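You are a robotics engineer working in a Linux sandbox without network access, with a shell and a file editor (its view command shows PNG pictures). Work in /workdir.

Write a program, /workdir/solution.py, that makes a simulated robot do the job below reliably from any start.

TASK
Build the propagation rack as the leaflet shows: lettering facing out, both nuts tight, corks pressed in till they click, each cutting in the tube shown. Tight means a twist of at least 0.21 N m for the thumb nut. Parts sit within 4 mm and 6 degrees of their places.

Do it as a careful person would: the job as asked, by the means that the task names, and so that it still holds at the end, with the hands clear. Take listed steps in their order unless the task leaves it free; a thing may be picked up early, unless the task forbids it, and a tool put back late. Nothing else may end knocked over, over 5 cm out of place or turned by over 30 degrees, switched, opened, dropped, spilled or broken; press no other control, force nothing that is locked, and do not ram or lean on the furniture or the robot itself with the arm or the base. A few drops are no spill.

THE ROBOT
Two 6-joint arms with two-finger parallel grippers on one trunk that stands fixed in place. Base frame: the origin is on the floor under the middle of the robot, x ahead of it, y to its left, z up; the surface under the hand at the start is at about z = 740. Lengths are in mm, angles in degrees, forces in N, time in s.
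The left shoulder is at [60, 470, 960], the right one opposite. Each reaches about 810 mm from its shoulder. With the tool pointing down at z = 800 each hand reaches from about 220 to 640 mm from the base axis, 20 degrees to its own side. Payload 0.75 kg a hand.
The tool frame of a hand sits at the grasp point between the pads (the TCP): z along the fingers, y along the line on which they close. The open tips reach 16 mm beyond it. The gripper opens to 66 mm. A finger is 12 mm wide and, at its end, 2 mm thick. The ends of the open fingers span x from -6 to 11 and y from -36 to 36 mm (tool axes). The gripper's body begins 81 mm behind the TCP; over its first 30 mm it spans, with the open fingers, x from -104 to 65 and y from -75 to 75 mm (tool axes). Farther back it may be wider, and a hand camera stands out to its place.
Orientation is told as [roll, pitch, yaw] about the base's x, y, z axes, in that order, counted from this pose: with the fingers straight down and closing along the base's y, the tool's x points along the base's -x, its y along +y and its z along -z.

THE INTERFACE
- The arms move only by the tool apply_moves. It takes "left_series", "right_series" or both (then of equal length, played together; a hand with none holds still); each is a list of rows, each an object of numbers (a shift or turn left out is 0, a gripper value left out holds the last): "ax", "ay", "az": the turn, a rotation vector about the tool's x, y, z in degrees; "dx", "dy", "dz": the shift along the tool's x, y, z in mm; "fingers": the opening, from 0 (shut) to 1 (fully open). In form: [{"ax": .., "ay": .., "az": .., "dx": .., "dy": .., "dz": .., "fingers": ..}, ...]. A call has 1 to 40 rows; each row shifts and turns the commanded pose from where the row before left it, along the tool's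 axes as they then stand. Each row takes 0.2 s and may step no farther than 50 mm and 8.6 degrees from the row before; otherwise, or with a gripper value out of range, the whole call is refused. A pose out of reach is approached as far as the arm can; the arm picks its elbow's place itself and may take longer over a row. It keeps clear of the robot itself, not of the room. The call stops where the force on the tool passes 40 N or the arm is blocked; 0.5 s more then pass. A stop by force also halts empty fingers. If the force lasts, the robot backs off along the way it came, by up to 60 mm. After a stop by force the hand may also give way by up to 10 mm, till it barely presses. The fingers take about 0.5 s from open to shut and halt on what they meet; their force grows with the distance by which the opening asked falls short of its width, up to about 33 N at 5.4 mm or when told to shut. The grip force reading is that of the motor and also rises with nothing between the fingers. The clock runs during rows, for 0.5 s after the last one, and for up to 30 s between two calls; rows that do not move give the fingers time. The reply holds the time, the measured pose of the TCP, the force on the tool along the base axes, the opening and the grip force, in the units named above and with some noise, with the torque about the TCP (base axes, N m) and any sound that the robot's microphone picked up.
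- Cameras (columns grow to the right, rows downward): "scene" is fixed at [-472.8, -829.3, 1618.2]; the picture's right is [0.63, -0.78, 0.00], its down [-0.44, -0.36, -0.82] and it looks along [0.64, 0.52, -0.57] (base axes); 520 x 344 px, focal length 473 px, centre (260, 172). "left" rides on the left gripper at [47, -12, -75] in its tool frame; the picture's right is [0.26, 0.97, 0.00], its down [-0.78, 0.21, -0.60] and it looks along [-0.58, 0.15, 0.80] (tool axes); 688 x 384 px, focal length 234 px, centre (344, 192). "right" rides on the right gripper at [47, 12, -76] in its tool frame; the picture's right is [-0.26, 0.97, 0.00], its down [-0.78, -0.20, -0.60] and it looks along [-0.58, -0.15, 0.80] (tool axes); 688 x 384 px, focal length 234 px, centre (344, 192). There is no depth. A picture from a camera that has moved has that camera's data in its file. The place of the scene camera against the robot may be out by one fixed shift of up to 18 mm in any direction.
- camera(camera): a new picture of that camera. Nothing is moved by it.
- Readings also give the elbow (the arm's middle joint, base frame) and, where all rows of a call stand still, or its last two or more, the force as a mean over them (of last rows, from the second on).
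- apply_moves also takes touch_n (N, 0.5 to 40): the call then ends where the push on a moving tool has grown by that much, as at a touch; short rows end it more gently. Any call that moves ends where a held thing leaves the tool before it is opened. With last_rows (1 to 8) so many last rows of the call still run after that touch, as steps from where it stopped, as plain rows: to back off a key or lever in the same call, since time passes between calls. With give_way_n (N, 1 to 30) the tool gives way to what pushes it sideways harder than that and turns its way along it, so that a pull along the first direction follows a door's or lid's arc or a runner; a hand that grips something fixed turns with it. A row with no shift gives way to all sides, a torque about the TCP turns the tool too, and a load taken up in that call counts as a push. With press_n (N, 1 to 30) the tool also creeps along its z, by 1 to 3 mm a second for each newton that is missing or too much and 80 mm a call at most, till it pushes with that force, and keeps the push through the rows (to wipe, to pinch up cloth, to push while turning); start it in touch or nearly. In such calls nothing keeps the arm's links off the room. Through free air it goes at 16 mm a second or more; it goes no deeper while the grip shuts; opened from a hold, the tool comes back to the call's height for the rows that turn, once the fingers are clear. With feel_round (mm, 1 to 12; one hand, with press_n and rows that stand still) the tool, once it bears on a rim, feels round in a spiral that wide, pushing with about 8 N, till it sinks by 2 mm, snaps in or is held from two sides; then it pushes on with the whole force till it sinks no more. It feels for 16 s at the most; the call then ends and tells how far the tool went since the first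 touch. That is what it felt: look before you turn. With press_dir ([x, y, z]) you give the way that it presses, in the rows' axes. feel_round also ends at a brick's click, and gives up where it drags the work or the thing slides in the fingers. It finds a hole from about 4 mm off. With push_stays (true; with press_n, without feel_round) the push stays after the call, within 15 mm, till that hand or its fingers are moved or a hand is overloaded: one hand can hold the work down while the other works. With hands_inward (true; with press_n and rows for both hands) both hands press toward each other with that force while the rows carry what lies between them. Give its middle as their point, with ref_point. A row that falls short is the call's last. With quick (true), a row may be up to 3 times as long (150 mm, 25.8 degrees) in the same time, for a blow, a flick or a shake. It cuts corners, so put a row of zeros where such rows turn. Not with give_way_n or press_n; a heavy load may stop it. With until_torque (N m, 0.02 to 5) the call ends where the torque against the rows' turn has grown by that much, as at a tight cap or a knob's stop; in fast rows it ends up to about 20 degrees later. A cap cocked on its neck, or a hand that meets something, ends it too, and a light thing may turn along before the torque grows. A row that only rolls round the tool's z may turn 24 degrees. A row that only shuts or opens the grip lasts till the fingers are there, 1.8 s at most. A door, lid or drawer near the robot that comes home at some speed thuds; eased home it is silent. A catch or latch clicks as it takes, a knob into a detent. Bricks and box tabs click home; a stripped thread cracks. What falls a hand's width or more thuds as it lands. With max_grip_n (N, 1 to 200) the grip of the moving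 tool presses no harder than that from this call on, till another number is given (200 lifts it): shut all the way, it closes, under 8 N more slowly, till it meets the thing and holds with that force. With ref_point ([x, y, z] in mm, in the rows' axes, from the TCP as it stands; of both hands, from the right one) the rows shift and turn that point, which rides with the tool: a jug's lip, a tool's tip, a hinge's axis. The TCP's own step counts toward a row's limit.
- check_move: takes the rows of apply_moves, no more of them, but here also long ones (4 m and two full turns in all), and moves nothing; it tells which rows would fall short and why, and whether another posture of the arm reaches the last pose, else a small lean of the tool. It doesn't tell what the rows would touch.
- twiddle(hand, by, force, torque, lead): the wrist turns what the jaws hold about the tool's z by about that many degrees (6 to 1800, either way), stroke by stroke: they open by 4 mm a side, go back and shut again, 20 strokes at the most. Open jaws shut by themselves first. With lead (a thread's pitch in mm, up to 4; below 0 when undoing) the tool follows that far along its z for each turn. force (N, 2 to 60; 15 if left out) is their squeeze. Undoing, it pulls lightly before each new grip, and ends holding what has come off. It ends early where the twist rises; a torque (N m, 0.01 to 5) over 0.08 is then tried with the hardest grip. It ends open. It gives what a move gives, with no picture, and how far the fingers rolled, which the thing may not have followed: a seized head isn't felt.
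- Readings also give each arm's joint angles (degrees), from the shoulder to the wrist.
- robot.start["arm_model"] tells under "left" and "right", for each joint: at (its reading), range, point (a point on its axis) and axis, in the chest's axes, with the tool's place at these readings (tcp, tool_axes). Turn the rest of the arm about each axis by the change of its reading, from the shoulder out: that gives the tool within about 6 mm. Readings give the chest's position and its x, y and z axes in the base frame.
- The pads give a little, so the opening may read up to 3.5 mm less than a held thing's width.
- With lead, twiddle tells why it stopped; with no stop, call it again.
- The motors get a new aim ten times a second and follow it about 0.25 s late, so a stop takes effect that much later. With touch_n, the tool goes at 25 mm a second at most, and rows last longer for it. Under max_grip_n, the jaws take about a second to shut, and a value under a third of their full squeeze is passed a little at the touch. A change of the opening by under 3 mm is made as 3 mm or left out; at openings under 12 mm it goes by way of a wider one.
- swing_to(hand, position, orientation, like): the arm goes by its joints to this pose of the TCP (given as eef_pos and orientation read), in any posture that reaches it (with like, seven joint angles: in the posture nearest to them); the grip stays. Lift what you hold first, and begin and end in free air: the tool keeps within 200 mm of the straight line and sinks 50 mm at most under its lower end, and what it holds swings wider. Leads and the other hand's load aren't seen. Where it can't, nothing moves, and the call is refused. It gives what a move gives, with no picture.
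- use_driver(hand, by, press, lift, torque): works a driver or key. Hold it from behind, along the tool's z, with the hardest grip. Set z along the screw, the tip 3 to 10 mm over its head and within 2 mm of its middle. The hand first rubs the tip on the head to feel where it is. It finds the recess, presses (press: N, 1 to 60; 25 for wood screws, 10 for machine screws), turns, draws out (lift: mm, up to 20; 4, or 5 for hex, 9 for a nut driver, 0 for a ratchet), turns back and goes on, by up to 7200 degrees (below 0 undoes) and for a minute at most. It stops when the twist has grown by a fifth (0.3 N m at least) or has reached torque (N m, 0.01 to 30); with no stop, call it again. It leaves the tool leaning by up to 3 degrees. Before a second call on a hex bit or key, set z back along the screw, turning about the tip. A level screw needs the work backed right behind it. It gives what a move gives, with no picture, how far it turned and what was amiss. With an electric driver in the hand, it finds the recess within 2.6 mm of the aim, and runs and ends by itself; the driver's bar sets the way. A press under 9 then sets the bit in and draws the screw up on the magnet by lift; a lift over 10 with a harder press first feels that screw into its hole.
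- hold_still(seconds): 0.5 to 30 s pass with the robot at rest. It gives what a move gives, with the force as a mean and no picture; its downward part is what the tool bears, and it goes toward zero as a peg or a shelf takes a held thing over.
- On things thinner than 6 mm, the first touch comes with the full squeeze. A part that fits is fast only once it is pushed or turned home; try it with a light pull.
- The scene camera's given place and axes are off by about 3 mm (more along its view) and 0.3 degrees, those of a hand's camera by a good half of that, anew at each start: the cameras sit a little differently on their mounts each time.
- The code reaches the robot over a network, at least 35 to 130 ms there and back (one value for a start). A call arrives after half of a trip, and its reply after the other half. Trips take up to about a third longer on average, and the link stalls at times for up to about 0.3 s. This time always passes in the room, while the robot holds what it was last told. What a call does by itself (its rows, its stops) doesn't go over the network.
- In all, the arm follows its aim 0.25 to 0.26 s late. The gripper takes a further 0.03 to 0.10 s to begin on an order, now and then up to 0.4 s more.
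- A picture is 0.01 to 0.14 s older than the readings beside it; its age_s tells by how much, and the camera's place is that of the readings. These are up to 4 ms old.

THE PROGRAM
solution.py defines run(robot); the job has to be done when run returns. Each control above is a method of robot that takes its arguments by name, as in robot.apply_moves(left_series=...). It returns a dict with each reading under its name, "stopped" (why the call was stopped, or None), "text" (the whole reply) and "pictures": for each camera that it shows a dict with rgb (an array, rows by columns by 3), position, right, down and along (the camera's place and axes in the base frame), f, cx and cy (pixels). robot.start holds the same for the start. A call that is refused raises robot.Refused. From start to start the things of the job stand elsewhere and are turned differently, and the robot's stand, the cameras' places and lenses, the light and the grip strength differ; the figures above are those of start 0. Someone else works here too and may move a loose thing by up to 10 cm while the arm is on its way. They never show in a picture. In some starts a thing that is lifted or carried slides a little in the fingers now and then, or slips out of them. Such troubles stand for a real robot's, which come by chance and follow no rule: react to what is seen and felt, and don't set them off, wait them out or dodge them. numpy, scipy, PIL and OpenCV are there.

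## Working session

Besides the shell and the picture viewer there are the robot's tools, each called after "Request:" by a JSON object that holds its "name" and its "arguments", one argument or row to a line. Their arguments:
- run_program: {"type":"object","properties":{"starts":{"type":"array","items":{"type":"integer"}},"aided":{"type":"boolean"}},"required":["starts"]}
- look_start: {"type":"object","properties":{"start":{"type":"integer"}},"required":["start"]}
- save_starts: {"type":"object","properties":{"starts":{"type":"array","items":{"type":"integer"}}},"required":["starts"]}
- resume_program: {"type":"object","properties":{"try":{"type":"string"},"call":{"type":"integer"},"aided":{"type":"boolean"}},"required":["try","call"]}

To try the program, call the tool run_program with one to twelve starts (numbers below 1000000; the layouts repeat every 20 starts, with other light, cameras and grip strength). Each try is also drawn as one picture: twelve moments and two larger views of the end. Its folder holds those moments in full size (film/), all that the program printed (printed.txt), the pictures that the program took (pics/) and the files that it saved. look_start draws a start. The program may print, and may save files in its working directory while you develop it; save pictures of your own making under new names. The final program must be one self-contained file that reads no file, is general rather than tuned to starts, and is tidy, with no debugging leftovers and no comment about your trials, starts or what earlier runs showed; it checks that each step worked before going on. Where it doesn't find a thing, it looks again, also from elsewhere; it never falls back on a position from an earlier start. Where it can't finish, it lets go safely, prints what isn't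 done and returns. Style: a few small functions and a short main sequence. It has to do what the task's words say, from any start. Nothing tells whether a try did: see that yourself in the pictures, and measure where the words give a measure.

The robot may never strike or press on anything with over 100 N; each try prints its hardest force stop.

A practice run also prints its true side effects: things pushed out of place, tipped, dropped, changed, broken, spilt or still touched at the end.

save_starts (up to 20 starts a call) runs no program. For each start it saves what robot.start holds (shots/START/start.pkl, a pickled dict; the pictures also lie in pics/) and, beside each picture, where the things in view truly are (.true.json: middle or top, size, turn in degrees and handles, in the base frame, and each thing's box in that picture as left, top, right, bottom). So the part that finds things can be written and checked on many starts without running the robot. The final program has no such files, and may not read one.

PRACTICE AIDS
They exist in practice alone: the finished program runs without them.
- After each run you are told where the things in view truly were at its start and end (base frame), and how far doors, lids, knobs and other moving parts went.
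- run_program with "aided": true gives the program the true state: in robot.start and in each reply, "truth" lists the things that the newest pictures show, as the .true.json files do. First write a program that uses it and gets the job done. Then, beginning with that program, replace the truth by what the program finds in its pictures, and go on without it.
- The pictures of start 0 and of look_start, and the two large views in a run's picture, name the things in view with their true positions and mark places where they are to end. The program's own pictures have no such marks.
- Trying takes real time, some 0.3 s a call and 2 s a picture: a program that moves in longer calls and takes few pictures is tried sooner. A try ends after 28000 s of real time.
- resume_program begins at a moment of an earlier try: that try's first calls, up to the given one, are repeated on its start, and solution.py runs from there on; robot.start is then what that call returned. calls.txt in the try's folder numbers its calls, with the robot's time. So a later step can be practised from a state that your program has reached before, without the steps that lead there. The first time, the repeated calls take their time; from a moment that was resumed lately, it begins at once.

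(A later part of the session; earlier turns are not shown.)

```bash
cd /workdir && cat src/30_calib.py src/40_fit.py src/45_world.py
```

```text
# ---------------------------------------------------------------- pictures and calibration

def ramp(value, none, full):
    return np.clip((value - none) / (full - none), 0, 1)


# How well a colour suits each material, from its redness, yellowness and lightness (all logarithms).
TONES = {
    GREY: lambda r, y, l: ramp(abs(r) + abs(y), .2, .1) * ramp(l, -.9, -.5),
    PINE: lambda r, y, l: ramp(r + y, .06, .14) * ramp(r - .45 * y, .1, .06) * ramp(r, 0, .03) * ramp(y, 1.1, .8),
    WALNUT: lambda r, y, l: ramp(r - .3 * y, .1, .16) * ramp(l, -.25, -.45) * ramp(y, .03, .12) * ramp(y, 1.3, 1),
    BRASS: lambda r, y, l: ramp(y - 2 * r, .1, .45) * ramp(r, .05, .13),
    CORK: lambda r, y, l: ramp(r - .22 * y + .11 * l, .06, .1) * ramp(y - .6 * r, -.02, .03) * ramp(l - r, -1.4, -1.1),
    STEM: lambda r, y, l: ramp(r - .07 * y, 0, -.07) * ramp(y, .15, .35),
    BLACK: lambda r, y, l: ramp(l, -.55, -.85) * ramp(abs(r) + abs(y), .35, .2),
    GLASS: lambda r, y, l: ramp(r, .15, .05) * ramp(l, -1.4, -.9),
    SHADE: lambda r, y, l: ramp(l, -.25, -.5) * ramp(abs(r) + abs(y), .3, .15),
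    GREEN: lambda r, y, l: ramp(r, -.05, -.12) * ramp(y, .6, .4) * ramp(y, 0, .06) * ramp(l, -.3, -.6),
    PINK: lambda r, y, l: ramp(r, .08, .16) * ramp(y - .3 * r, .04, -.02) * ramp(y, -.2, -.1),
    WHITE: lambda r, y, l: ramp(abs(r) + abs(y), .25, .12) * ramp(l, -.7, -.4),
    PURPLE: lambda r, y, l: ramp(y, -.1, -.22) * ramp(r, 0, .06)}


class Shot:
    """A picture from a hand's camera, with the state of both arms when it was taken."""

    def __init__(self, arm):
        picture = arm.robot.camera(camera=arm.side)["pictures"][arm.side]
        self.arm, self.rgb = arm, np.asarray(picture["rgb"], np.uint8)
        self.f, self.centre = picture["f"], np.array([picture["cx"], picture["cy"]]) - 0.5
        self.size = np.array(self.rgb.shape[1::-1])
        self.q = joint_angles(inv(arm.shoulder) @ camera_pose(picture) @ inv(arm.mount))
        self.hands = {arm: (self.q, arm.width), arm.other: (arm.other.q, arm.other.width)}
        self.locate()
        grid = np.stack(np.meshgrid(np.arange(4, self.size[0], 8), np.arange(4, self.size[1], 8)), -1) - 0.5
        far = put(self.pose, 600 * self.rays(grid.reshape(-1, 2)))
        self.covered = hidden(self.blockers, self.eye, far, 1.0).reshape(grid.shape[:2]).astype(np.float32)
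        self.white = np.percentile(self.rgb[::4, ::4][self.free()[::4, ::4]].mean(1), 85)

    def level(self, tone, colours):
        red, green, blue = np.moveaxis(np.log(colours / self.arm.cast + np.float32(8)), -1, 0)
        return TONES[tone](red - green, green - blue, (red + green + blue) / 3 - float(np.log(self.white + 8)))

    def locate(self):
        self.pose = self.arm.camera(self.q)
        self.eye = self.pose[:3, 3]
        self.blockers = [solid for arm, (q, width) in self.hands.items()
                         for solid in placed(hand_solids(width), arm.tool(q))]

    def pixels(self, points):
        seen = (points - self.eye) @ self.pose[:3, :3]
        return seen[..., :2] / np.maximum(seen[..., 2:], 1e-3) * self.f + self.centre

    def inside(self, pixels, margin=3):
        return ((pixels > margin) & (pixels < self.size - 1 - margin)).all(-1)

    def rays(self, pixels):
        """Directions in the camera's own axes."""
        return unit(np.concatenate([(pixels - self.centre) / self.f, np.ones_like(pixels[..., :1])], -1))

    def free(self):
        """The mask of all that no hand covers."""
        return cv2.resize(self.covered, tuple(self.size)) < 0.2


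def balance_white(arm, shots):
    """Most bright things in the room are grey; their colour is this camera's cast."""
    colours = np.vstack([shot.rgb[shot.free()][::23] for shot in shots if shot.arm is arm]) + 1.0
    colours = colours[colours.mean(1) > np.percentile(colours.mean(1), 35)]
    arm.cast = np.median(colours / colours.mean(1)[:, None], 0).astype(np.float32)


def improve(residuals, values, spread, scale):
    """One robust Gauss-Newton step for values that are known to be about 0 +- spread."""
    errors = residuals(values)
    slopes = np.zeros((len(errors), len(values)))
    for i in np.flatnonzero(spread):
        slopes[:, i] = (residuals(values + 1e-3 * spread[i] * (np.arange(len(values)) == i)) - errors) * 1e3
    weighted = slopes.T / (1 + (errors / scale) ** 2) ** 2 / scale ** 2
    normal = weighted @ slopes + np.eye(len(values))
    pull = weighted @ errors + values / np.where(spread > 0, spread, 1)
    return values - spread * np.linalg.solve(normal, pull)


def matched_rays(shots):
    """Features that two pictures share: the numbers of both pictures and the ray in each."""
    sift, found = cv2.SIFT_create(900, contrastThreshold=0.012), []
    for shot in shots:
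        keys, looks = sift.detectAndCompute(cv2.cvtColor(shot.rgb, cv2.COLOR_RGB2GRAY), shot.free().astype(np.uint8))
        found.append((shot.rays(np.array([key.pt for key in keys]) - 0.25), np.sqrt(looks / looks.sum(1)[:, None])))
    pairs, rays = [], []
    for (i, (rays_i, looks_i)), (j, (rays_j, looks_j)) in itertools.combinations(enumerate(found), 2):
        unlike = 1 - looks_i @ looks_j.T
        best, two = unlike.argmin(1), np.partition(unlike, 1, axis=1)
        good = (unlike.argmin(0)[best] == np.arange(len(best))) & (two[:, 0] < 0.6 * two[:, 1])
        pairs += [(i, j)] * good.sum()
        rays.append(np.stack([rays_i[good], rays_j[best[good]]], 1))
    return np.array(pairs), np.vstack(rays)


def calibrate(arms, shots):
    """Finds the errors of both arms that make the rays to each shared feature meet; gives those features' places."""
    pairs, rays = matched_rays(shots)
    spread = np.tile([1, 1, 1, .1, .1, .1, 1, 1, 1, 2.5, 2.5, 2.5, 1.5, 1.5, 1.5, .2, .2, .2], 2)

    def sight_lines(values):
        cameras = np.zeros((len(shots), 4, 4))
        for arm, errors in zip(arms, values.reshape(2, 3, 6)):
            arm.errors = errors
            own = [shot.arm is arm for shot in shots]
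            cameras[own] = arm.camera(np.array([shot.q for shot in shots])[own])
        ends = cameras[pairs]
        both = np.einsum("nkij,nkj->nki", ends[..., :3, :3], rays)
        return both[:, 0], both[:, 1], unit(ends[:, 1, :3, 3] - ends[:, 0, :3, 3]), ends[..., :3, 3]

    def misses(values):
        a, b, line, _ = sight_lines(values)
        skew = (np.cross(a, b) * line).sum(1)
        return np.degrees(skew / np.sqrt(2.01 - (a * line).sum(1) ** 2 - (b * line).sum(1) ** 2))

    values = np.zeros(36)
    for scale in (6, 4, 3, 2, 1.3, .8, .5, .3, .2, .15, .15):
        a, b, line, _ = sight_lines(values)
        meet = np.degrees(np.arccos((b * line).sum(1)) - np.arccos((a * line).sum(1))) > -2 * scale
        keep = meet & (abs(misses(values)) < 5 * scale + 0.5) & ((a * b).sum(1) > 0.2)
        pairs, rays = pairs[keep], rays[keep]
        values = improve(misses, values, spread, scale)
    a, b, _, eyes = sight_lines(values)
    for shot in shots:
        shot.locate()
    across = np.cross(a, b)
    depth = (np.cross(eyes[:, 1] - eyes[:, 0], b) * across).sum(1) / (across ** 2).sum(1)
    return (eyes[:, 0] + a * depth[:, None])[(abs(misses(values)) < 0.15) & (norm(across, axis=1) > 0.15)]


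# ---------------------------------------------------------------- fitting a model to pictures

class Thing:
    """A thing of the job.  While an arm holds it, `grip` is its pose in that arm's tool frame."""

    def __init__(self, name, shape, pose=None):
        self.name, self.shape, self.pose = name, shape, pose
        self.arm = self.grip = None

    def pose_in(self, shot):
        return self.arm.tool(shot.hands[self.arm][0]) @ self.grip if self.arm else self.pose


def edge_clues(shape, pose, pivot, shot, blockers, reach):
    """For each edge point in view: how far it moves across the edge, in pixels, for a step about
    the pivot, and the offsets and strengths of the three best edges that the picture has there."""
    points, steps, out, tones = shape.outline(put(inv(pose), shot.eye))
    points, steps, out = put(pose, points), steps @ pose[:3, :3].T, out @ pose[:3, :3].T
    seen = shot.inside(shot.pixels(points))
    if seen.any():
        seen[seen] = ~hidden(shot.blockers, shot.eye, points[seen], 1.0)
    if seen.any():
        own = [] if shape is TUBE else placed(shape.solids, pose)
        seen[seen] = ~hidden(blockers + own, shot.eye, points[seen], -0.4)
    if not seen.any():
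        return None
    points, steps, out, tones = points[seen], steps[seen], out[seen], tones[seen]
    pixels = shot.pixels(points)
    along = (shot.pixels(points + steps / 10) - pixels) * 10
    weight, along = np.minimum(norm(along, axis=1) / 4, 1.5), unit(along)
    across = along[:, ::-1] * [1, -1]
    across *= np.where(((shot.pixels(points + out / 10) - pixels) * across).sum(1) < 0, -1, 1)[:, None]
    line = (pixels[:, None] + np.arange(-reach - 3, reach + 4)[:, None] * across[:, None]).astype(np.float32)
    colours = sum(cv2.remap(shot.rgb, line + np.float32(side * along[:, None]), None, cv2.INTER_LINEAR,
                            borderMode=cv2.BORDER_REPLICATE).astype(np.float32) for side in (-1.2, 0, 1.2)) / 3
    change = colours[:, 3:-1] - colours[:, 1:-3]
    grey = change.mean(2)
    contrast = np.sqrt(grey ** 2 + 2 * ((change - grey[..., None]) ** 2).sum(2))
    before, here, after = contrast[:, :-2], contrast[:, 1:-1], contrast[:, 2:]
    offsets = np.arange(-reach, reach + 1) + (after - before) / np.maximum(4 * here - 2 * before - 2 * after, 1e-3)
    power = here / (colours[:, 3:-3].mean(2) + 30)
    strength = np.where((here > before) & (here >= after), power ** 2 / (power ** 2 + 0.07 ** 2), 0)
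    for tone in set(tones):
        level = shot.level(tone, colours[tones == tone])
        inner, outer = level[:, 1:-5], level[:, 5:-1] * ~out[tones == tone].any(1)[:, None]
        strength[tones == tone] *= 0.2 + 0.8 * np.maximum(inner, outer)
    best = np.argsort(-strength, 1)[:, :3]
    depth = (points - shot.eye) @ shot.pose[:3, 2]
    gain = np.c_[across * shot.f, -((pixels - shot.centre) * across).sum(1)] / depth[:, None]
    gain = gain @ shot.pose[:3, :3].T @ pivot[:3, :3]
    slopes = np.c_[gain, np.radians(np.cross(put(inv(pivot), points), gain))]
    return slopes, np.take_along_axis(offsets, best, 1), np.take_along_axis(strength, best, 1), weight, pixels, across


def best_step(slopes, offsets, strength, weight, spread):
    """Tries many steps of about this spread and narrows down on the one that meets most edges."""
    random = np.random.default_rng(0)
    few = random.permutation(len(weight))[:250]
    slopes, offsets, strength, weight = (a[few].astype(np.float32) for a in (slopes, offsets, strength, weight))
    middle, scatter = np.zeros(6), np.diag(spread ** 2)
    for count in (900, 400, 300, 200):
        steps = np.vstack([middle, random.multivariate_normal(middle, scatter, count)])
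        moved = steps.astype(np.float32) @ slopes.T
        blur = np.clip(moved.std(0).mean() / 3, 0.8, 2.5)
        score = (strength / (1 + ((moved[..., None] - offsets) / blur) ** 2)).max(2) @ weight / weight.sum()
        score -= 0.006 * ((steps / np.where(spread > 0, spread, 1)) ** 2).sum(1)
        elite = steps[np.argsort(-score)[:count // 25]]
        middle, scatter = elite[0], np.cov(elite.T) * 0.7 + scatter * 0.03
    return middle


class Fit:
    """The pose of a shape that suits the pictures best, starting from a pose that is good to `spread`
    (three shifts and three turns about the pivot).  `match` is the share of its edges found there."""

    def __init__(self, shape, pose, shots, spread, around=(), pivot=None, carrier=None):
        spread, step = np.array(spread, float), np.zeros(6)
        pivot = pose if pivot is None else pivot
        self.pose, self.step, self.match, self.seen, self.doubt = pose, step, 0.0, 0.0, spread
        scenes = [(shot, carrier.tool(shot.hands[carrier][0]) if carrier else np.eye(4), in_sight(around, shot)) for shot in shots]
        wide = spread[:3].max() + np.radians(spread[3:].max()) * norm(put(inv(pivot) @ pose, shape.skin), axis=1).max()
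        for stage in range(3):
            moved = pivot @ nudge(step)
            clues = [edge_clues(shape, outer @ moved @ inv(pivot) @ pose, outer @ moved, shot, blockers,
                                4 if stage else int(np.clip(2.5 * wide * shot.f / norm((outer @ moved)[:3, 3] - shot.eye), 4, 28)))
                     for shot, outer, blockers in scenes]
            if not any(clues):
                return
            slopes, offsets, strength, weight = (np.concatenate(c) for c in list(zip(*filter(None, clues)))[:4])
            change = np.zeros(6) if stage else best_step(slopes, offsets, strength, weight, spread)
            for blur in (1.5, 1.0, 0.8):
                misses = offsets - (slopes @ change)[:, None]
                trust = strength / (1 + (misses / blur) ** 2) ** 2
                miss, trust = np.take_along_axis(misses, trust.argmax(1)[:, None], 1)[:, 0], trust.max(1) * weight
                scaled = slopes * spread
                normal = scaled.T * trust @ scaled / 1.5 + np.eye(6)
                pull = scaled.T @ (trust * miss) / 1.5 - (step + change) / np.where(spread > 0, spread, 1)
                change = change + spread * np.linalg.solve(normal, pull)
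            step = step_between(np.eye(4), nudge(step) @ nudge(change))
        self.step, self.pose = step, pivot @ nudge(step) @ inv(pivot) @ pose
        self.match = (strength * (abs(misses) < 1.2)).max(1) @ weight / weight.sum()
        self.seen, self.doubt = weight.sum(), spread * np.sqrt(np.diag(inv(normal)))


def in_sight(things, shot):
    """All that can hide something in this picture, but for the hands."""
    solids = [np.array([[0, 0, 1, -TABLE + 2.0]])]
    for thing in things:
        if thing.shape is not TUBE:
            solids += placed(thing.shape.solids, thing.pose_in(shot))
    return solids


# ---------------------------------------------------------------- moving clear of things

RANDOM = np.random.default_rng(0)


class World:
    """The arms and all that is known of the things on the table."""

    def __init__(self, robot):
        self.robot = robot
        self.arms = left, right = Arm(robot, "left"), Arm(robot, "right")
        left.other, right.other = right, left
        self.things = [Thing("platform", PLATFORM, shift())]

    def add(self, name, shape, pose=None):
        self.things.append(Thing(name, shape, pose))
        return self.things[-1]

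    def but(self, *left_out):
        """The things whose places are known, but for these."""
        return [thing for thing in self.things if thing not in left_out and (thing.arm or thing.pose is not None)]


def gaps(spheres, things):
    """The least gap from each set of spheres to the table and to those of the things that no hand holds."""
    centres, radii = spheres[..., :3].reshape(-1, 3), spheres[..., 3].ravel()
    gap = np.minimum(centres[:, 2] - TABLE - radii, 30)
    for thing in things:
        if not thing.arm:
            skin, local = thing.shape.skin, put(inv(thing.pose), centres)
            near = np.maximum(skin.min(0) - local, local - skin.max(0)).max(1) - radii < gap
            gap[near] = np.minimum(gap[near], distances(thing.shape.solids, local[near]).min(1) - radii[near])
    return gap.reshape(spheres.shape[:-1]).min(-1)


def room_for(arm, q, things):
    """How much room the arm and its load have in these postures; the other arm is given a wider berth."""
    body = arm.body(q)
    return np.minimum(gaps(body, things), ball_gaps(body, arm.other.body(arm.other.q)))


def strain(q):
    """Grows where an arm is stretched out or near a joint's end; infinite where it cannot go."""
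    near = np.minimum(q - JOINT_LOW, JOINT_HIGH - q) / [10, 8, 14, 15, 14, 15]
    return np.nan_to_num(np.exp(-near).sum(-1) + np.abs(q[..., 3]) / 300, nan=np.inf)


def route(arm, goal, things):
    """Postures that lead to the goal with room to spare."""
    ends = np.array([arm.q, goal])
    tools, end_room = arm.tool(ends), room_for(arm, ends, things)

    def clear(a, b):
        path = np.linspace(a, b, int(abs(b - a) @ [.7, .7, .5, .25, .25, .15]) + 3)
        poses = arm.tool(path)
        if arm.held and arm.held.shape is TUBE and tilt(poses @ arm.held.grip).max() > 25:
            return False
        away = cdist(poses[:, :3, 3], tools[:, :3, 3])
        return (room_for(arm, path, things) > np.minimum((end_room - 1 + growth * away).min(1), margin)).all()

    def near(end):
        ways = RANDOM.normal([-20, 0, 100], [50, 50, 70], (30, 3)) * RANDOM.uniform(0.3, 1.3, (30, 1))
        vias = arm.solve(np.array([shift(*way) @ tools[end] @ shift(z=-RANDOM.uniform(0, 60)) for way in ways]))
        return [ends[end]] + [via for via in vias[np.isfinite(vias[:, 0])][:14] if clear(ends[end], via)]

    for margin, growth in ((24, .2), (14, .08), (6, 0), (6, 0)):
        if clear(*ends):
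            return [goal]
        paths = [np.array([ends[0], a, b, goal]) for a, b in itertools.product(near(0), near(1))]
        for path in sorted(paths, key=lambda path: norm(np.diff(path, axis=0), axis=1).sum())[:90]:
            if clear(path[1], path[2]):
                return [q for before, q in zip(path, path[1:]) if (q != before).any()]
    raise Trouble("the %s arm finds no clear way" % arm.side)


def go(world, arm, goal):
    if np.isnan(goal).any():
        raise Trouble("the %s arm cannot reach there" % arm.side)
    if arm.travel(*route(arm, goal, world.but()), pace=0.6 if arm.held else 0.9):
        raise Trouble("the %s arm met something on its way" % arm.side)


def park(world, arm):
    goal = arm.solve(pointing((290, np.sign(arm.shoulder[1, 3]) * 400, 1070)))
    if abs(goal - arm.q).max() > 3:
        go(world, arm, goal)


def view(world, arm, points, unlike=(), distance=185):
    """Takes a picture of these points, from another direction than the pictures `unlike`."""
    middle, count = points.mean(0), 2500
    tools = (shift(*middle) @ spin(2, RANDOM.uniform(0, 360, count)) @ spin(1, RANDOM.uniform(90, 180, count))
             @ spin(2, RANDOM.uniform(0, 360, count)))
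    eye_offset = inv(arm.tool()) @ arm.camera(arm.q)
    far = RANDOM.uniform(0.9, 1.5, count) * distance
    tools[:, :3, 3] -= np.einsum("nij,nj->ni", tools[:, :3, :3], eye_offset[:3, 3] + np.outer(far, [-.33, 0, .94]))
    q = arm.solve(tools)
    eyes = put(tools, eye_offset[None, :3, 3])[:, 0]
    cost = strain(q) + norm(np.nan_to_num(q - arm.q), axis=1) / 250 + far / distance
    for shot in unlike:
        cost += 2.5 * np.maximum(unit(eyes - middle) @ unit(shot.eye - middle) - 0.3, 0) ** 2
    best = np.argsort(cost)[:min(150, np.isfinite(cost).sum())]
    best = best[room_for(arm, q[best], world.but()) > 24] if len(best) else best
    if not len(best):
        return None
    blockers = placed(hand_solids(arm.other.width), arm.other.tool()) + [
        solid for thing in world.but() if not thing.arm and thing.shape is not TUBE
        and distances(thing.shape.solids, put(inv(thing.pose), points)).min() > 1 for solid in placed(thing.shape.solids, thing.pose)]
    go(world, arm, q[min(best[:40], key=lambda i: cost[i] + 4 * hidden(blockers, eyes[i], points).mean())])
    return Shot(arm)
```

```bash
cd /workdir && cat src/50_find.py src/55_survey.py src/60_plan.py
```

```text
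# ---------------------------------------------------------------- finding the things

TABLE_AREA = np.array([[150.0, -760.0], [790.0, 640.0]])
LIES_FLAT = {BASE: (0, 26.5), RAIL: (12, 12), PARTS_TRAY: (8.7, 8.7), PLANT_TRAY: (8.3, 8.3)}  # top face: z, height
ENOUGH = {BASE: .45, RAIL: .55, PARTS_TRAY: .35, PLANT_TRAY: .35, PLATE: .45, UPRIGHT: .5, NUT: .55, STOPPER: .5,
          TUBE: .33, CUTTING: .5}    # the least match of a thing that is truly there


def votes(shots, tone, points):
    """For each point of a grid, the share of the pictures that show this tone there."""
    flat = np.ascontiguousarray(points, np.float32).reshape(-1, points.shape[-2], 3)
    tally = np.zeros(flat.shape[:2] + (2,), np.float32)
    for shot in shots:
        layers = np.dstack([shot.level(tone, cv2.blur(shot.rgb, (2, 2))), np.ones(shot.rgb.shape[:2])]) * shot.free()[..., None]
        lens = np.array([[shot.f, 0, shot.centre[0] + .5], [0, shot.f, shot.centre[1] + .5], [0, 0, 1]])
        u, v, depth = cv2.split(cv2.transform(flat, lens @ inv(shot.pose)[:3]))
        depth = np.maximum(depth, 1)
        seen = cv2.remap(layers.astype(np.float32), u / depth, v / depth, cv2.INTER_LINEAR)
        tally += seen * np.minimum(250 / depth, 1)[..., None] ** 2
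    return (tally[..., 0] / (tally[..., 1] + 0.2)).reshape(points.shape[:-1])


def probes(shape, random):
    """Points of a shape that should show its tone, and points around it that should not."""
    if shape is BASE:
        rims = shape.edges[~shape.edges[:, 3].any(1)][::2]
        inward = unit(np.cross(Z, rims[:, 1]))
        return rims[:, 0] + 3 * inward, rims[:, 0] - 7 * inward
    points = random.uniform(shape.skin.min(0) - 11, shape.skin.max(0) + 11, (6000, 3))
    if shape in LIES_FLAT:
        points[:, 2] = LIES_FLAT[shape][0] - 2
    depth = distances(shape.solids[:1 if shape is CUTTING else 2], points).min(1)
    return points[(depth < -1) & (depth > -12)][:50], points[(depth > 5) & (depth < 11)][:60]


def guesses(shape, volume, origin, random):
    """Poses that put the shape where the votes are, the best first."""
    core, shell = probes(shape, random)
    flat, centre = shape in LIES_FLAT, core.mean(0)
    spots = np.argwhere(volume > 0.5 * volume.max()) * 3 + origin
    padded = np.pad(ndimage.gaussian_filter(volume, 0.6), 1)

    def scores(poses):
        cells = np.clip((put(poses, np.vstack([core, shell])) - origin) / 3 + 1.5, 0, np.array(padded.shape) - 1).astype(int)
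        found = padded[cells[..., 0], cells[..., 1], 1 if flat else cells[..., 2]]
        return found[..., :len(core)].mean(-1) - found[..., len(core):].mean(-1)

    def shaken(poses, reach, angle):
        turns = random.normal(0, angle, poses.shape[:-2] + (3,)) * [not flat, not flat, 1]
        change = np.tile(np.eye(4), poses.shape[:-2] + (1, 1))
        change[..., :3, :3] = Rotation.from_rotvec(turns.reshape(-1, 3), degrees=True).as_matrix().reshape(turns.shape + (3,))
        change[..., :3, 3] = random.normal(0, reach, turns.shape) * [1, 1, not flat]
        return poses @ shift(*centre) @ change @ shift(*-centre)

    if not len(spots):
        return []
    count = 9000
    poses = spin(2, random.uniform(0, 360, count))
    if not flat:
        lean = np.where(random.random(count) < 0.8, random.normal(90, 20, count), random.uniform(0, 180, count))
        poses = poses @ spin(0, lean) @ spin(2, random.uniform(0, 360, count))
    poses[:, :3, 3] = random.choice(spots, count) - np.einsum("nij,nj->ni", poses[:, :3, :3], random.choice(core, count))
    poses = poses[np.argsort(-scores(poses))[:40]]
    for reach in (6, 4, 3, 2, 1.5, 1, 1, .6):
        tries = shaken(np.repeat(poses[:, None], 30, 1), reach, np.degrees(reach / np.ptp(core, axis=0).max() * 1.5))
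        tries[:, 0] = poses
        poses = tries[np.arange(len(poses)), scores(tries).argmax(1)]
    if flat:
        poses[:, 2, 3] = TABLE + LIES_FLAT[shape][1] - LIES_FLAT[shape][0]
    return poses[np.argsort(-scores(poses))]


def variants(shape, pose):
    """The poses that look much like this one from afar."""
    middle = shape.skin.mean(0)
    if shape in (PARTS_TRAY, PLANT_TRAY):
        return [pose @ spin(2, angle) for angle in (0, 90, 180, 270)]
    if shape is BASE:
        return [pose, pose @ shift(y=12) @ spin(2, 180) @ shift(y=-12)]
    if shape in (NUT, STOPPER):
        at = put(pose, middle)
        axes = [Z] + [spin(2, angle)[:3, 0] - 0.25 * Z for angle in range(0, 360, 30)] + [-Z, Z + pose[:3, 2] * np.sign(pose[2, 2])]
        return [frame(at, axis) @ shift(*-middle) for axis in axes]
    middle = np.array([0, 0, {UPRIGHT: 24, CUTTING: 85, PLATE: 21}.get(shape, 0)])
    return [pose] if shape is RAIL else [pose, pose @ shift(*middle) @ spin(0, 180) @ shift(*-middle)]


def clear_views(shots, points, count):
    """The pictures that show the most of these points from nearest."""
    def worth(shot):
        pixels = shot.pixels(points)
        inside = shot.inside(pixels)
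        cells = pixels[inside].astype(int) // 8
        return ((1 - shot.covered[cells[:, 1], cells[:, 0]]) / norm(points[inside] - shot.eye, axis=1)).sum()
    return sorted(shots, key=worth, reverse=True)[:count]


def refit(thing, pose, shots, world, loose=1.0):
    """Fits a thing that lies or stands near this pose."""
    shape = thing.shape
    round_ = shape in (NUT, STOPPER, TUBE, CUTTING)
    if shape in LIES_FLAT:
        spread = [2.5 * loose, 2.5 * loose, 1.5, .3, .3, 1.2 * loose]
    else:
        lean = np.degrees(2.5 / np.ptp(shape.skin, axis=0).max()) * loose * 1.5
        spread = [2 * loose] * 3 + [lean, lean, 0 if round_ else 3 * loose]
    return Fit(shape, pose, clear_views(shots, put(pose, shape.skin[::3]), 7), spread,
               [other for other in world if other is not thing and other.pose is not None],
               pose @ shift(*shape.skin.mean(0)))


def is_there(thing, fit):
    return fit.match > ENOUGH[thing.shape] and fit.seen > 8


def search(things, shots, world, area=TABLE_AREA):
    """Looks for these things, all of one shape, in an area of the table; those it finds get a pose."""
    shape, random = things[0].shape, np.random.default_rng(1)
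    heights = [TABLE + LIES_FLAT[shape][1]] if shape in LIES_FLAT else np.arange(
        TABLE + 1, TABLE + (40 if shape in (NUT, STOPPER) else 80), 3)
    grid = np.stack(np.meshgrid(*[np.arange(*ends, 3) for ends in area.T], heights, indexing="ij"), -1).astype(np.float32)
    volume = votes(shots, SHADE if shape is BASE else shape.tones[0], grid.swapaxes(1, 2)).swapaxes(1, 2)

    def rub_out(solids, margin):
        strong = volume > 0.15
        volume[strong] *= distances(solids, grid[strong]).min(1) > margin

    for other in world:
        if other.pose is not None and not other.arm:
            rub_out(placed(other.shape.solids, other.pose), 3 if other.shape.tones[0] == shape.tones[0] else -1)
    for thing in things:
        for _ in range(4):
            poses = guesses(shape, volume, grid[0, 0, 0], random)
            if not len(poses):
                return
            fits = []
            for pose in variants(shape, poses[0]):
                fits.append(refit(thing, pose, shots, world, 1.3))
                if shape in (NUT, STOPPER) and fits[-1].match > 0.75:
                    break
            best = refit(thing, max(fits, key=lambda fit: fit.match).pose, shots, world, 0.6)
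            note(thing.name, put(best.pose, shape.skin.mean(0)), tilt(best.pose), best.match, best.seen, np.array([f.match for f in fits]))
            rub_out(placed(shape.solids, best.pose if is_there(thing, best) else poses[0]), 3)
            if is_there(thing, best):
                thing.pose = best.pose
                break


def note(*words):
    pass


# ---------------------------------------------------------------- the first look round

ROUND_TRIP = [(300, 330, 985, 0, 0, 0), (400, 400, 985, -90, 10, 0), (420, 330, 1000, 0, 22, -15), (400, 220, 985, -80, 15, 10),
              (500, 280, 1020, -160, 5, 0), (440, 100, 1020, -170, 0, -15), (380, 60, 1000, -80, 25, 0),
              (330, -20, 985, -30, 12, 15), (420, 80, 1000, -10, 25, 0), (310, 130, 985, 0, 8, -12), (380, 60, 985, 75, 12, 0),
              (400, 200, 985, 70, 8, 15)]     # x, y, z, yaw, lean and roll of the left hand; the right one mirrors them


def look_round(world):
    """Takes pictures from all round the table, with one arm after the other."""
    shots = []
    for arm, side in zip(world.arms, (1, -1)):
        park(world, arm.other)
        for x, y, z, yaw, lean, roll in ROUND_TRIP:
            arm.travel(arm.solve(pointing((x, side * y, z), side * yaw, lean, side * roll), 4))
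            shots.append(Shot(arm))
        balance_white(arm, shots)
    park(world, world.arms[1])
    return shots


def leaflet_pose(features):
    """The leaflet leans back by 30 degrees and holds most of the features above the table."""
    features = features[(features[:, 2] > TABLE + 30) & (norm(features[:, :2], axis=1) < 1000)]
    poses = spin(2, np.arange(-135, -45, 0.5)) @ spin(0, 60)
    depths = np.sort(features @ poses[:, :3, 2].T, 0).T
    counts = np.array([np.searchsorted(row, row + 5) - np.arange(len(row)) for row in depths])
    best, first = np.unravel_index(counts.argmax(), counts.shape)
    local = put(inv(poses[best]), features)
    local = local[abs(local[:, 2] - depths[best, first] - 2.5) < 3]
    local = local[abs(local[:, 0] - np.median(local[:, 0])) < 300]
    pose = poses[best] @ shift(np.percentile(local[:, 0], [0.5, 99.5]).mean(), 0, np.median(local[:, 2]))
    return pose @ shift(y=(TABLE - pose[2, 3]) / pose[2, 1])


def level(world, shots):
    """The calibration leaves the height and the slope of the table open; the things that lie flat tell them."""
    flat = [thing for thing in world.but() if thing.shape in LIES_FLAT]
    feet = np.vstack([put(thing.pose, ring(25, LIES_FLAT[thing.shape][0] - LIES_FLAT[thing.shape][1], 4)) for thing in flat])
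    middle = feet.mean(0)
    up = np.linalg.svd(feet - middle)[2][2]
    change = shift(*middle[:2], TABLE) @ inv(frame(middle, up * np.sign(up[2])))
    for arm in world.arms:
        arm.errors[0] = step_between(arm.shoulder, change @ arm.shoulder @ nudge(arm.errors[0]))
    for thing in world.but(world.things[0]):
        thing.pose = change @ thing.pose
    for shot in shots:
        shot.locate()


# ---------------------------------------------------------------- choosing grips

class Grips:
    """The ways to hold a shape: the tool's pose in its frame, the width between the pads, and a cost."""

    def __init__(self, shape, turns, force):
        self.shape, self.turns, self.force = shape, spin(2, np.array(turns)), force
        self.poses, self.widths, self.costs = np.zeros((0, 4, 4)), np.zeros(0), np.zeros(0)

    def add(self, at, width, cost, depths, leans=range(-90, 91, 15), sides=(0, 180), lean_cost=0.5):
        """Grips on the point `at`: the pads close along y of that frame, the fingers lean from its -z."""
        for side, lean, depth in itertools.product(sides, leans, depths):
            pose = at @ spin(2, side) @ spin(1, 180 - lean) @ shift(-2, 0, -depth)
            spheres = carried(inv(shift()) @ pose, hand_balls(width + 4))
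            if (distances(self.shape.solids, spheres[:, :3]).min(1) > spheres[:, 3] - 0.5).all():
                self.poses, self.widths = np.concatenate([self.poses, [pose]]), np.r_[self.widths, width]
                self.costs = np.r_[self.costs, cost + lean_cost * (lean / 45) ** 2 + 0.12 * (depth - depths[0])]
        return self


ROUND, ALL_ROUND = range(0, 360, 15), range(-180, 180, 15)
GRIPS = {grips.shape: grips for grips in (
    Grips(PLATE, [0], 200).add(shift(0, 0, 32), 5, 0, [7]).add(shift(-27, 0, 31), 5, .5, [7]).add(shift(27, 0, 31), 5, .5, [7])
    .add(shift(-25, 0, 21) @ spin(0, 90), 42, 2, [11, 14], ALL_ROUND, lean_cost=0)
    .add(shift(25, 0, 21) @ spin(0, 90), 42, 2, [11, 14], ALL_ROUND, lean_cost=0),
    Grips(UPRIGHT, [0, 180], 200).add(shift(z=48), 44, 0, [6, 11], range(-120, 121, 15), [0])
    .add(shift(z=48), 16, .2, [6], sides=[90]).add(shift(z=14), 44, 1, [6, 11], ALL_ROUND, [0], 0)
    .add(shift(z=12), 16, 1, [6], ALL_ROUND, [90], 0),
    Grips(RAIL, [0, 180], 200).add(shift(z=7), 44, 0, [11, 12.5, 14], range(-60, 61, 10), [0], 1),
    Grips(NUT, ROUND, 200).add(shift(z=11.5), 30, 0, [9, 11, 13], range(-90, 91, 10), [0], 2),
    Grips(STOPPER, ROUND, 20).add(shift(z=6), 30, 0, [9, 12], sides=[0], lean_cost=1)
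    .add(shift(z=-5), 22, 2, [13], range(105, 256, 15), [0], 0),
    Grips(TUBE, ROUND, 20).add(shift(z=98), 25, 0, [5], sides=[0]).add(shift(z=55), 25, 1, [5], range(-120, 121, 15), [0], 0),
    Grips(CUTTING, [0], 5).add(shift(z=158), 6.4, 0, [8, 13], range(-105, 106, 15), ROUND, 0.3)
    .add(shift(z=105), 6.4, 1, [8, 13], range(-135, 136, 15), ROUND, 0))}
BACK_OFF, LIFT, SLACK = 50, 50, 14     # before a grip and after it; how much wider than the thing the fingers open


def rate(arm, tools, widths, lift, things):
    """What it costs to come to these tool poses with open fingers and to rise from them."""
    ways = np.array([tools, shift(z=5) @ tools, tools @ shift(z=-18), tools @ shift(z=-BACK_OFF),
                     shift(z=lift / 2) @ tools, shift(z=lift) @ tools])
    q = arm.solve(ways)
    cost = strain(q).max(0) + (tilt(tools @ spin(0, 180)) / 90) ** 2 * 0.5
    for width in np.unique(widths):
        some = np.isfinite(cost) & (widths == width)
        for way, (least, weight) in enumerate([(.5, 0), (1, 4), (2, 3), (7, 2), (2, 2), (6, 2)]):
            if some.any():
                gap = gaps(arm.body(q[way, some], min(width + SLACK, OPENING), load=False), things)
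                cost[some] += np.where(gap > least, weight / np.maximum(gap, 1), np.inf)
                some &= np.isfinite(cost)
    return cost


def rate_grips(world, arm, thing, pose, lift):
    """For each grip on a thing at this pose: its cost, and the pose turned as suits that grip best."""
    grips = GRIPS[thing.shape]
    poses = pose @ grips.turns
    tools = (poses[:, None] @ grips.poses).reshape(-1, 4, 4)
    cost = rate(arm, tools, np.tile(grips.widths, len(poses)), lift, world.but(thing)).reshape(len(poses), -1)
    return cost.min(0), poses[cost.argmin(0)]


RESTS = {NUT: [shift(z=0)], STOPPER: [shift(z=10.3)], RAIL: [shift()],
         UPRIGHT: [shift(z=8) @ spin(1, 90) @ shift(z=-30), shift(z=15)]}     # how a thing may be put down on the table


def stopovers(shape, in_air, count):
    """Random poses that both arms may reach, in the air or on the table."""
    poses = spin(2, RANDOM.uniform(0, 360, count))
    if not in_air:
        poses = poses @ RANDOM.choice(RESTS[shape], count)
        poses[:, :3, 3] += RANDOM.uniform([230, -200, TABLE], [460, 200, TABLE], (count, 3))
        return poses
    if shape is not TUBE:
        poses = poses @ spin(0, np.degrees(np.arccos(RANDOM.uniform(-1, 1, count)))) @ spin(2, RANDOM.uniform(0, 360, count))
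    poses[:, :3, 3] = RANDOM.uniform([280, -90, 860], [430, 90, 980], (count, 3))
    return poses @ shift(*-shape.skin.mean(0))


class Hold:
    """A way for an arm to hold a thing."""

    def __init__(self, arm, tool, width, cost):
        self.arm, self.tool, self.width, self.cost = arm, tool, width, cost      # the tool's pose in the thing's frame


def holds_at(world, thing, pose, lift):
    """The best Hold for each arm and grip, or None, on a thing at this pose."""
    grips, holds = GRIPS[thing.shape], []
    for arm in world.arms:
        costs, poses = rate_grips(world, arm, thing, pose, lift)
        holds += [Hold(arm, inv(pose) @ turned @ tool, width, cost + own / 2) if np.isfinite(cost) else None
                  for cost, turned, tool, width, own in zip(costs, poses, grips.poses, grips.widths, grips.costs)]
    return holds


def relay(world, thing, firsts, seconds):
    """The best stopover where the thing can change from one of the first holds to one of the second:
    its cost, the first hold, the thing's pose there and the second hold."""
    best, things, turns = (np.inf, None, None, None), world.but(thing), GRIPS[thing.shape].turns
    for giver, taker, in_air in itertools.product(world.arms, world.arms, (False, True)):
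        sides = [[hold for hold in holds if hold and hold.arm is arm] for arm, holds in ((giver, firsts), (taker, seconds))]
        if not all(sides) or (giver is taker if in_air else thing.shape not in RESTS):
            continue
        poses, cost, picks = stopovers(thing.shape, in_air, 12000), 0, []
        for arm, holds in zip((giver, taker), sides):
            costs = np.array([hold.cost for hold in holds])
            chance = np.exp(costs.min() - costs)
            pick = RANDOM.choice(len(holds), len(poses), p=chance / chance.sum())
            tools = np.array([hold.tool for hold in holds])[pick]
            tools = RANDOM.choice(turns, len(poses)) @ tools if picks else tools
            cost = cost + costs[pick] + strain(arm.solve(poses @ tools))
            picks.append((pick, tools, np.array([hold.width for hold in holds])[pick]))
        top = np.argsort(cost)[:min(400, np.isfinite(cost).sum())]
        if not len(top):
            continue
        room = gaps(carried(shift(z=0 if in_air else 10) @ poses[top], thing.shape.balls()), things)
        if not in_air:
            room = np.where(room > 9, gaps(carried(poses[top] + shift(z=40) - shift(), thing.shape.balls()), things), 0)
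        cost = cost[top] + np.where(room > 20, 0, np.inf)
        for arm, (_, tools, widths) in zip((giver, taker), picks):
            cost += rate(arm, poses[top] @ tools[top], widths[top], 0 if in_air else LIFT, things)
        for i in np.argsort(cost)[:80]:
            if cost[i] < best[0]:
                first, second = [Hold(arm, tools[top[i]], widths[top[i]], 0) for arm, (_, tools, widths) in zip((giver, taker), picks)]
                total = cost[i] + (hands_apart(poses[top[i]], first, second) if in_air else 0)
                if total < best[0]:
                    best = total, first, poses[top[i]], second
    return best


def hands_apart(pose, *holds):
    """What it costs that two hands come so near to each other in a handover."""
    bodies = [hold.arm.body(hold.arm.solve(pose @ hold.tool @ np.array([shift(), shift(z=-20), shift(z=-BACK_OFF)])),
                            min(hold.width + SLACK, OPENING), load=False) for hold in holds]
    gap = min(ball_gaps(bodies[0], bodies[1][0]).min(), ball_gaps(bodies[1], bodies[0][0]).min())
    return 25 / gap if gap > 9 else np.inf


def plan(world, thing, goal, lift):
    """How to get a thing to its goal: the first hold and, if it has to change, the stopover and second hold."""
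    firsts, lasts = holds_at(world, thing, thing.pose, LIFT), holds_at(world, thing, goal, lift)
    cost, first = min(((a.cost + b.cost, a) for a, b in zip(firsts, lasts) if a and b), key=lambda way: way[0], default=(np.inf, None))
    direct = cost, first, None, None
    if cost < 6:
        return direct
    other = relay(world, thing, firsts, lasts)
    return direct if cost < other[0] + 1 else other
```

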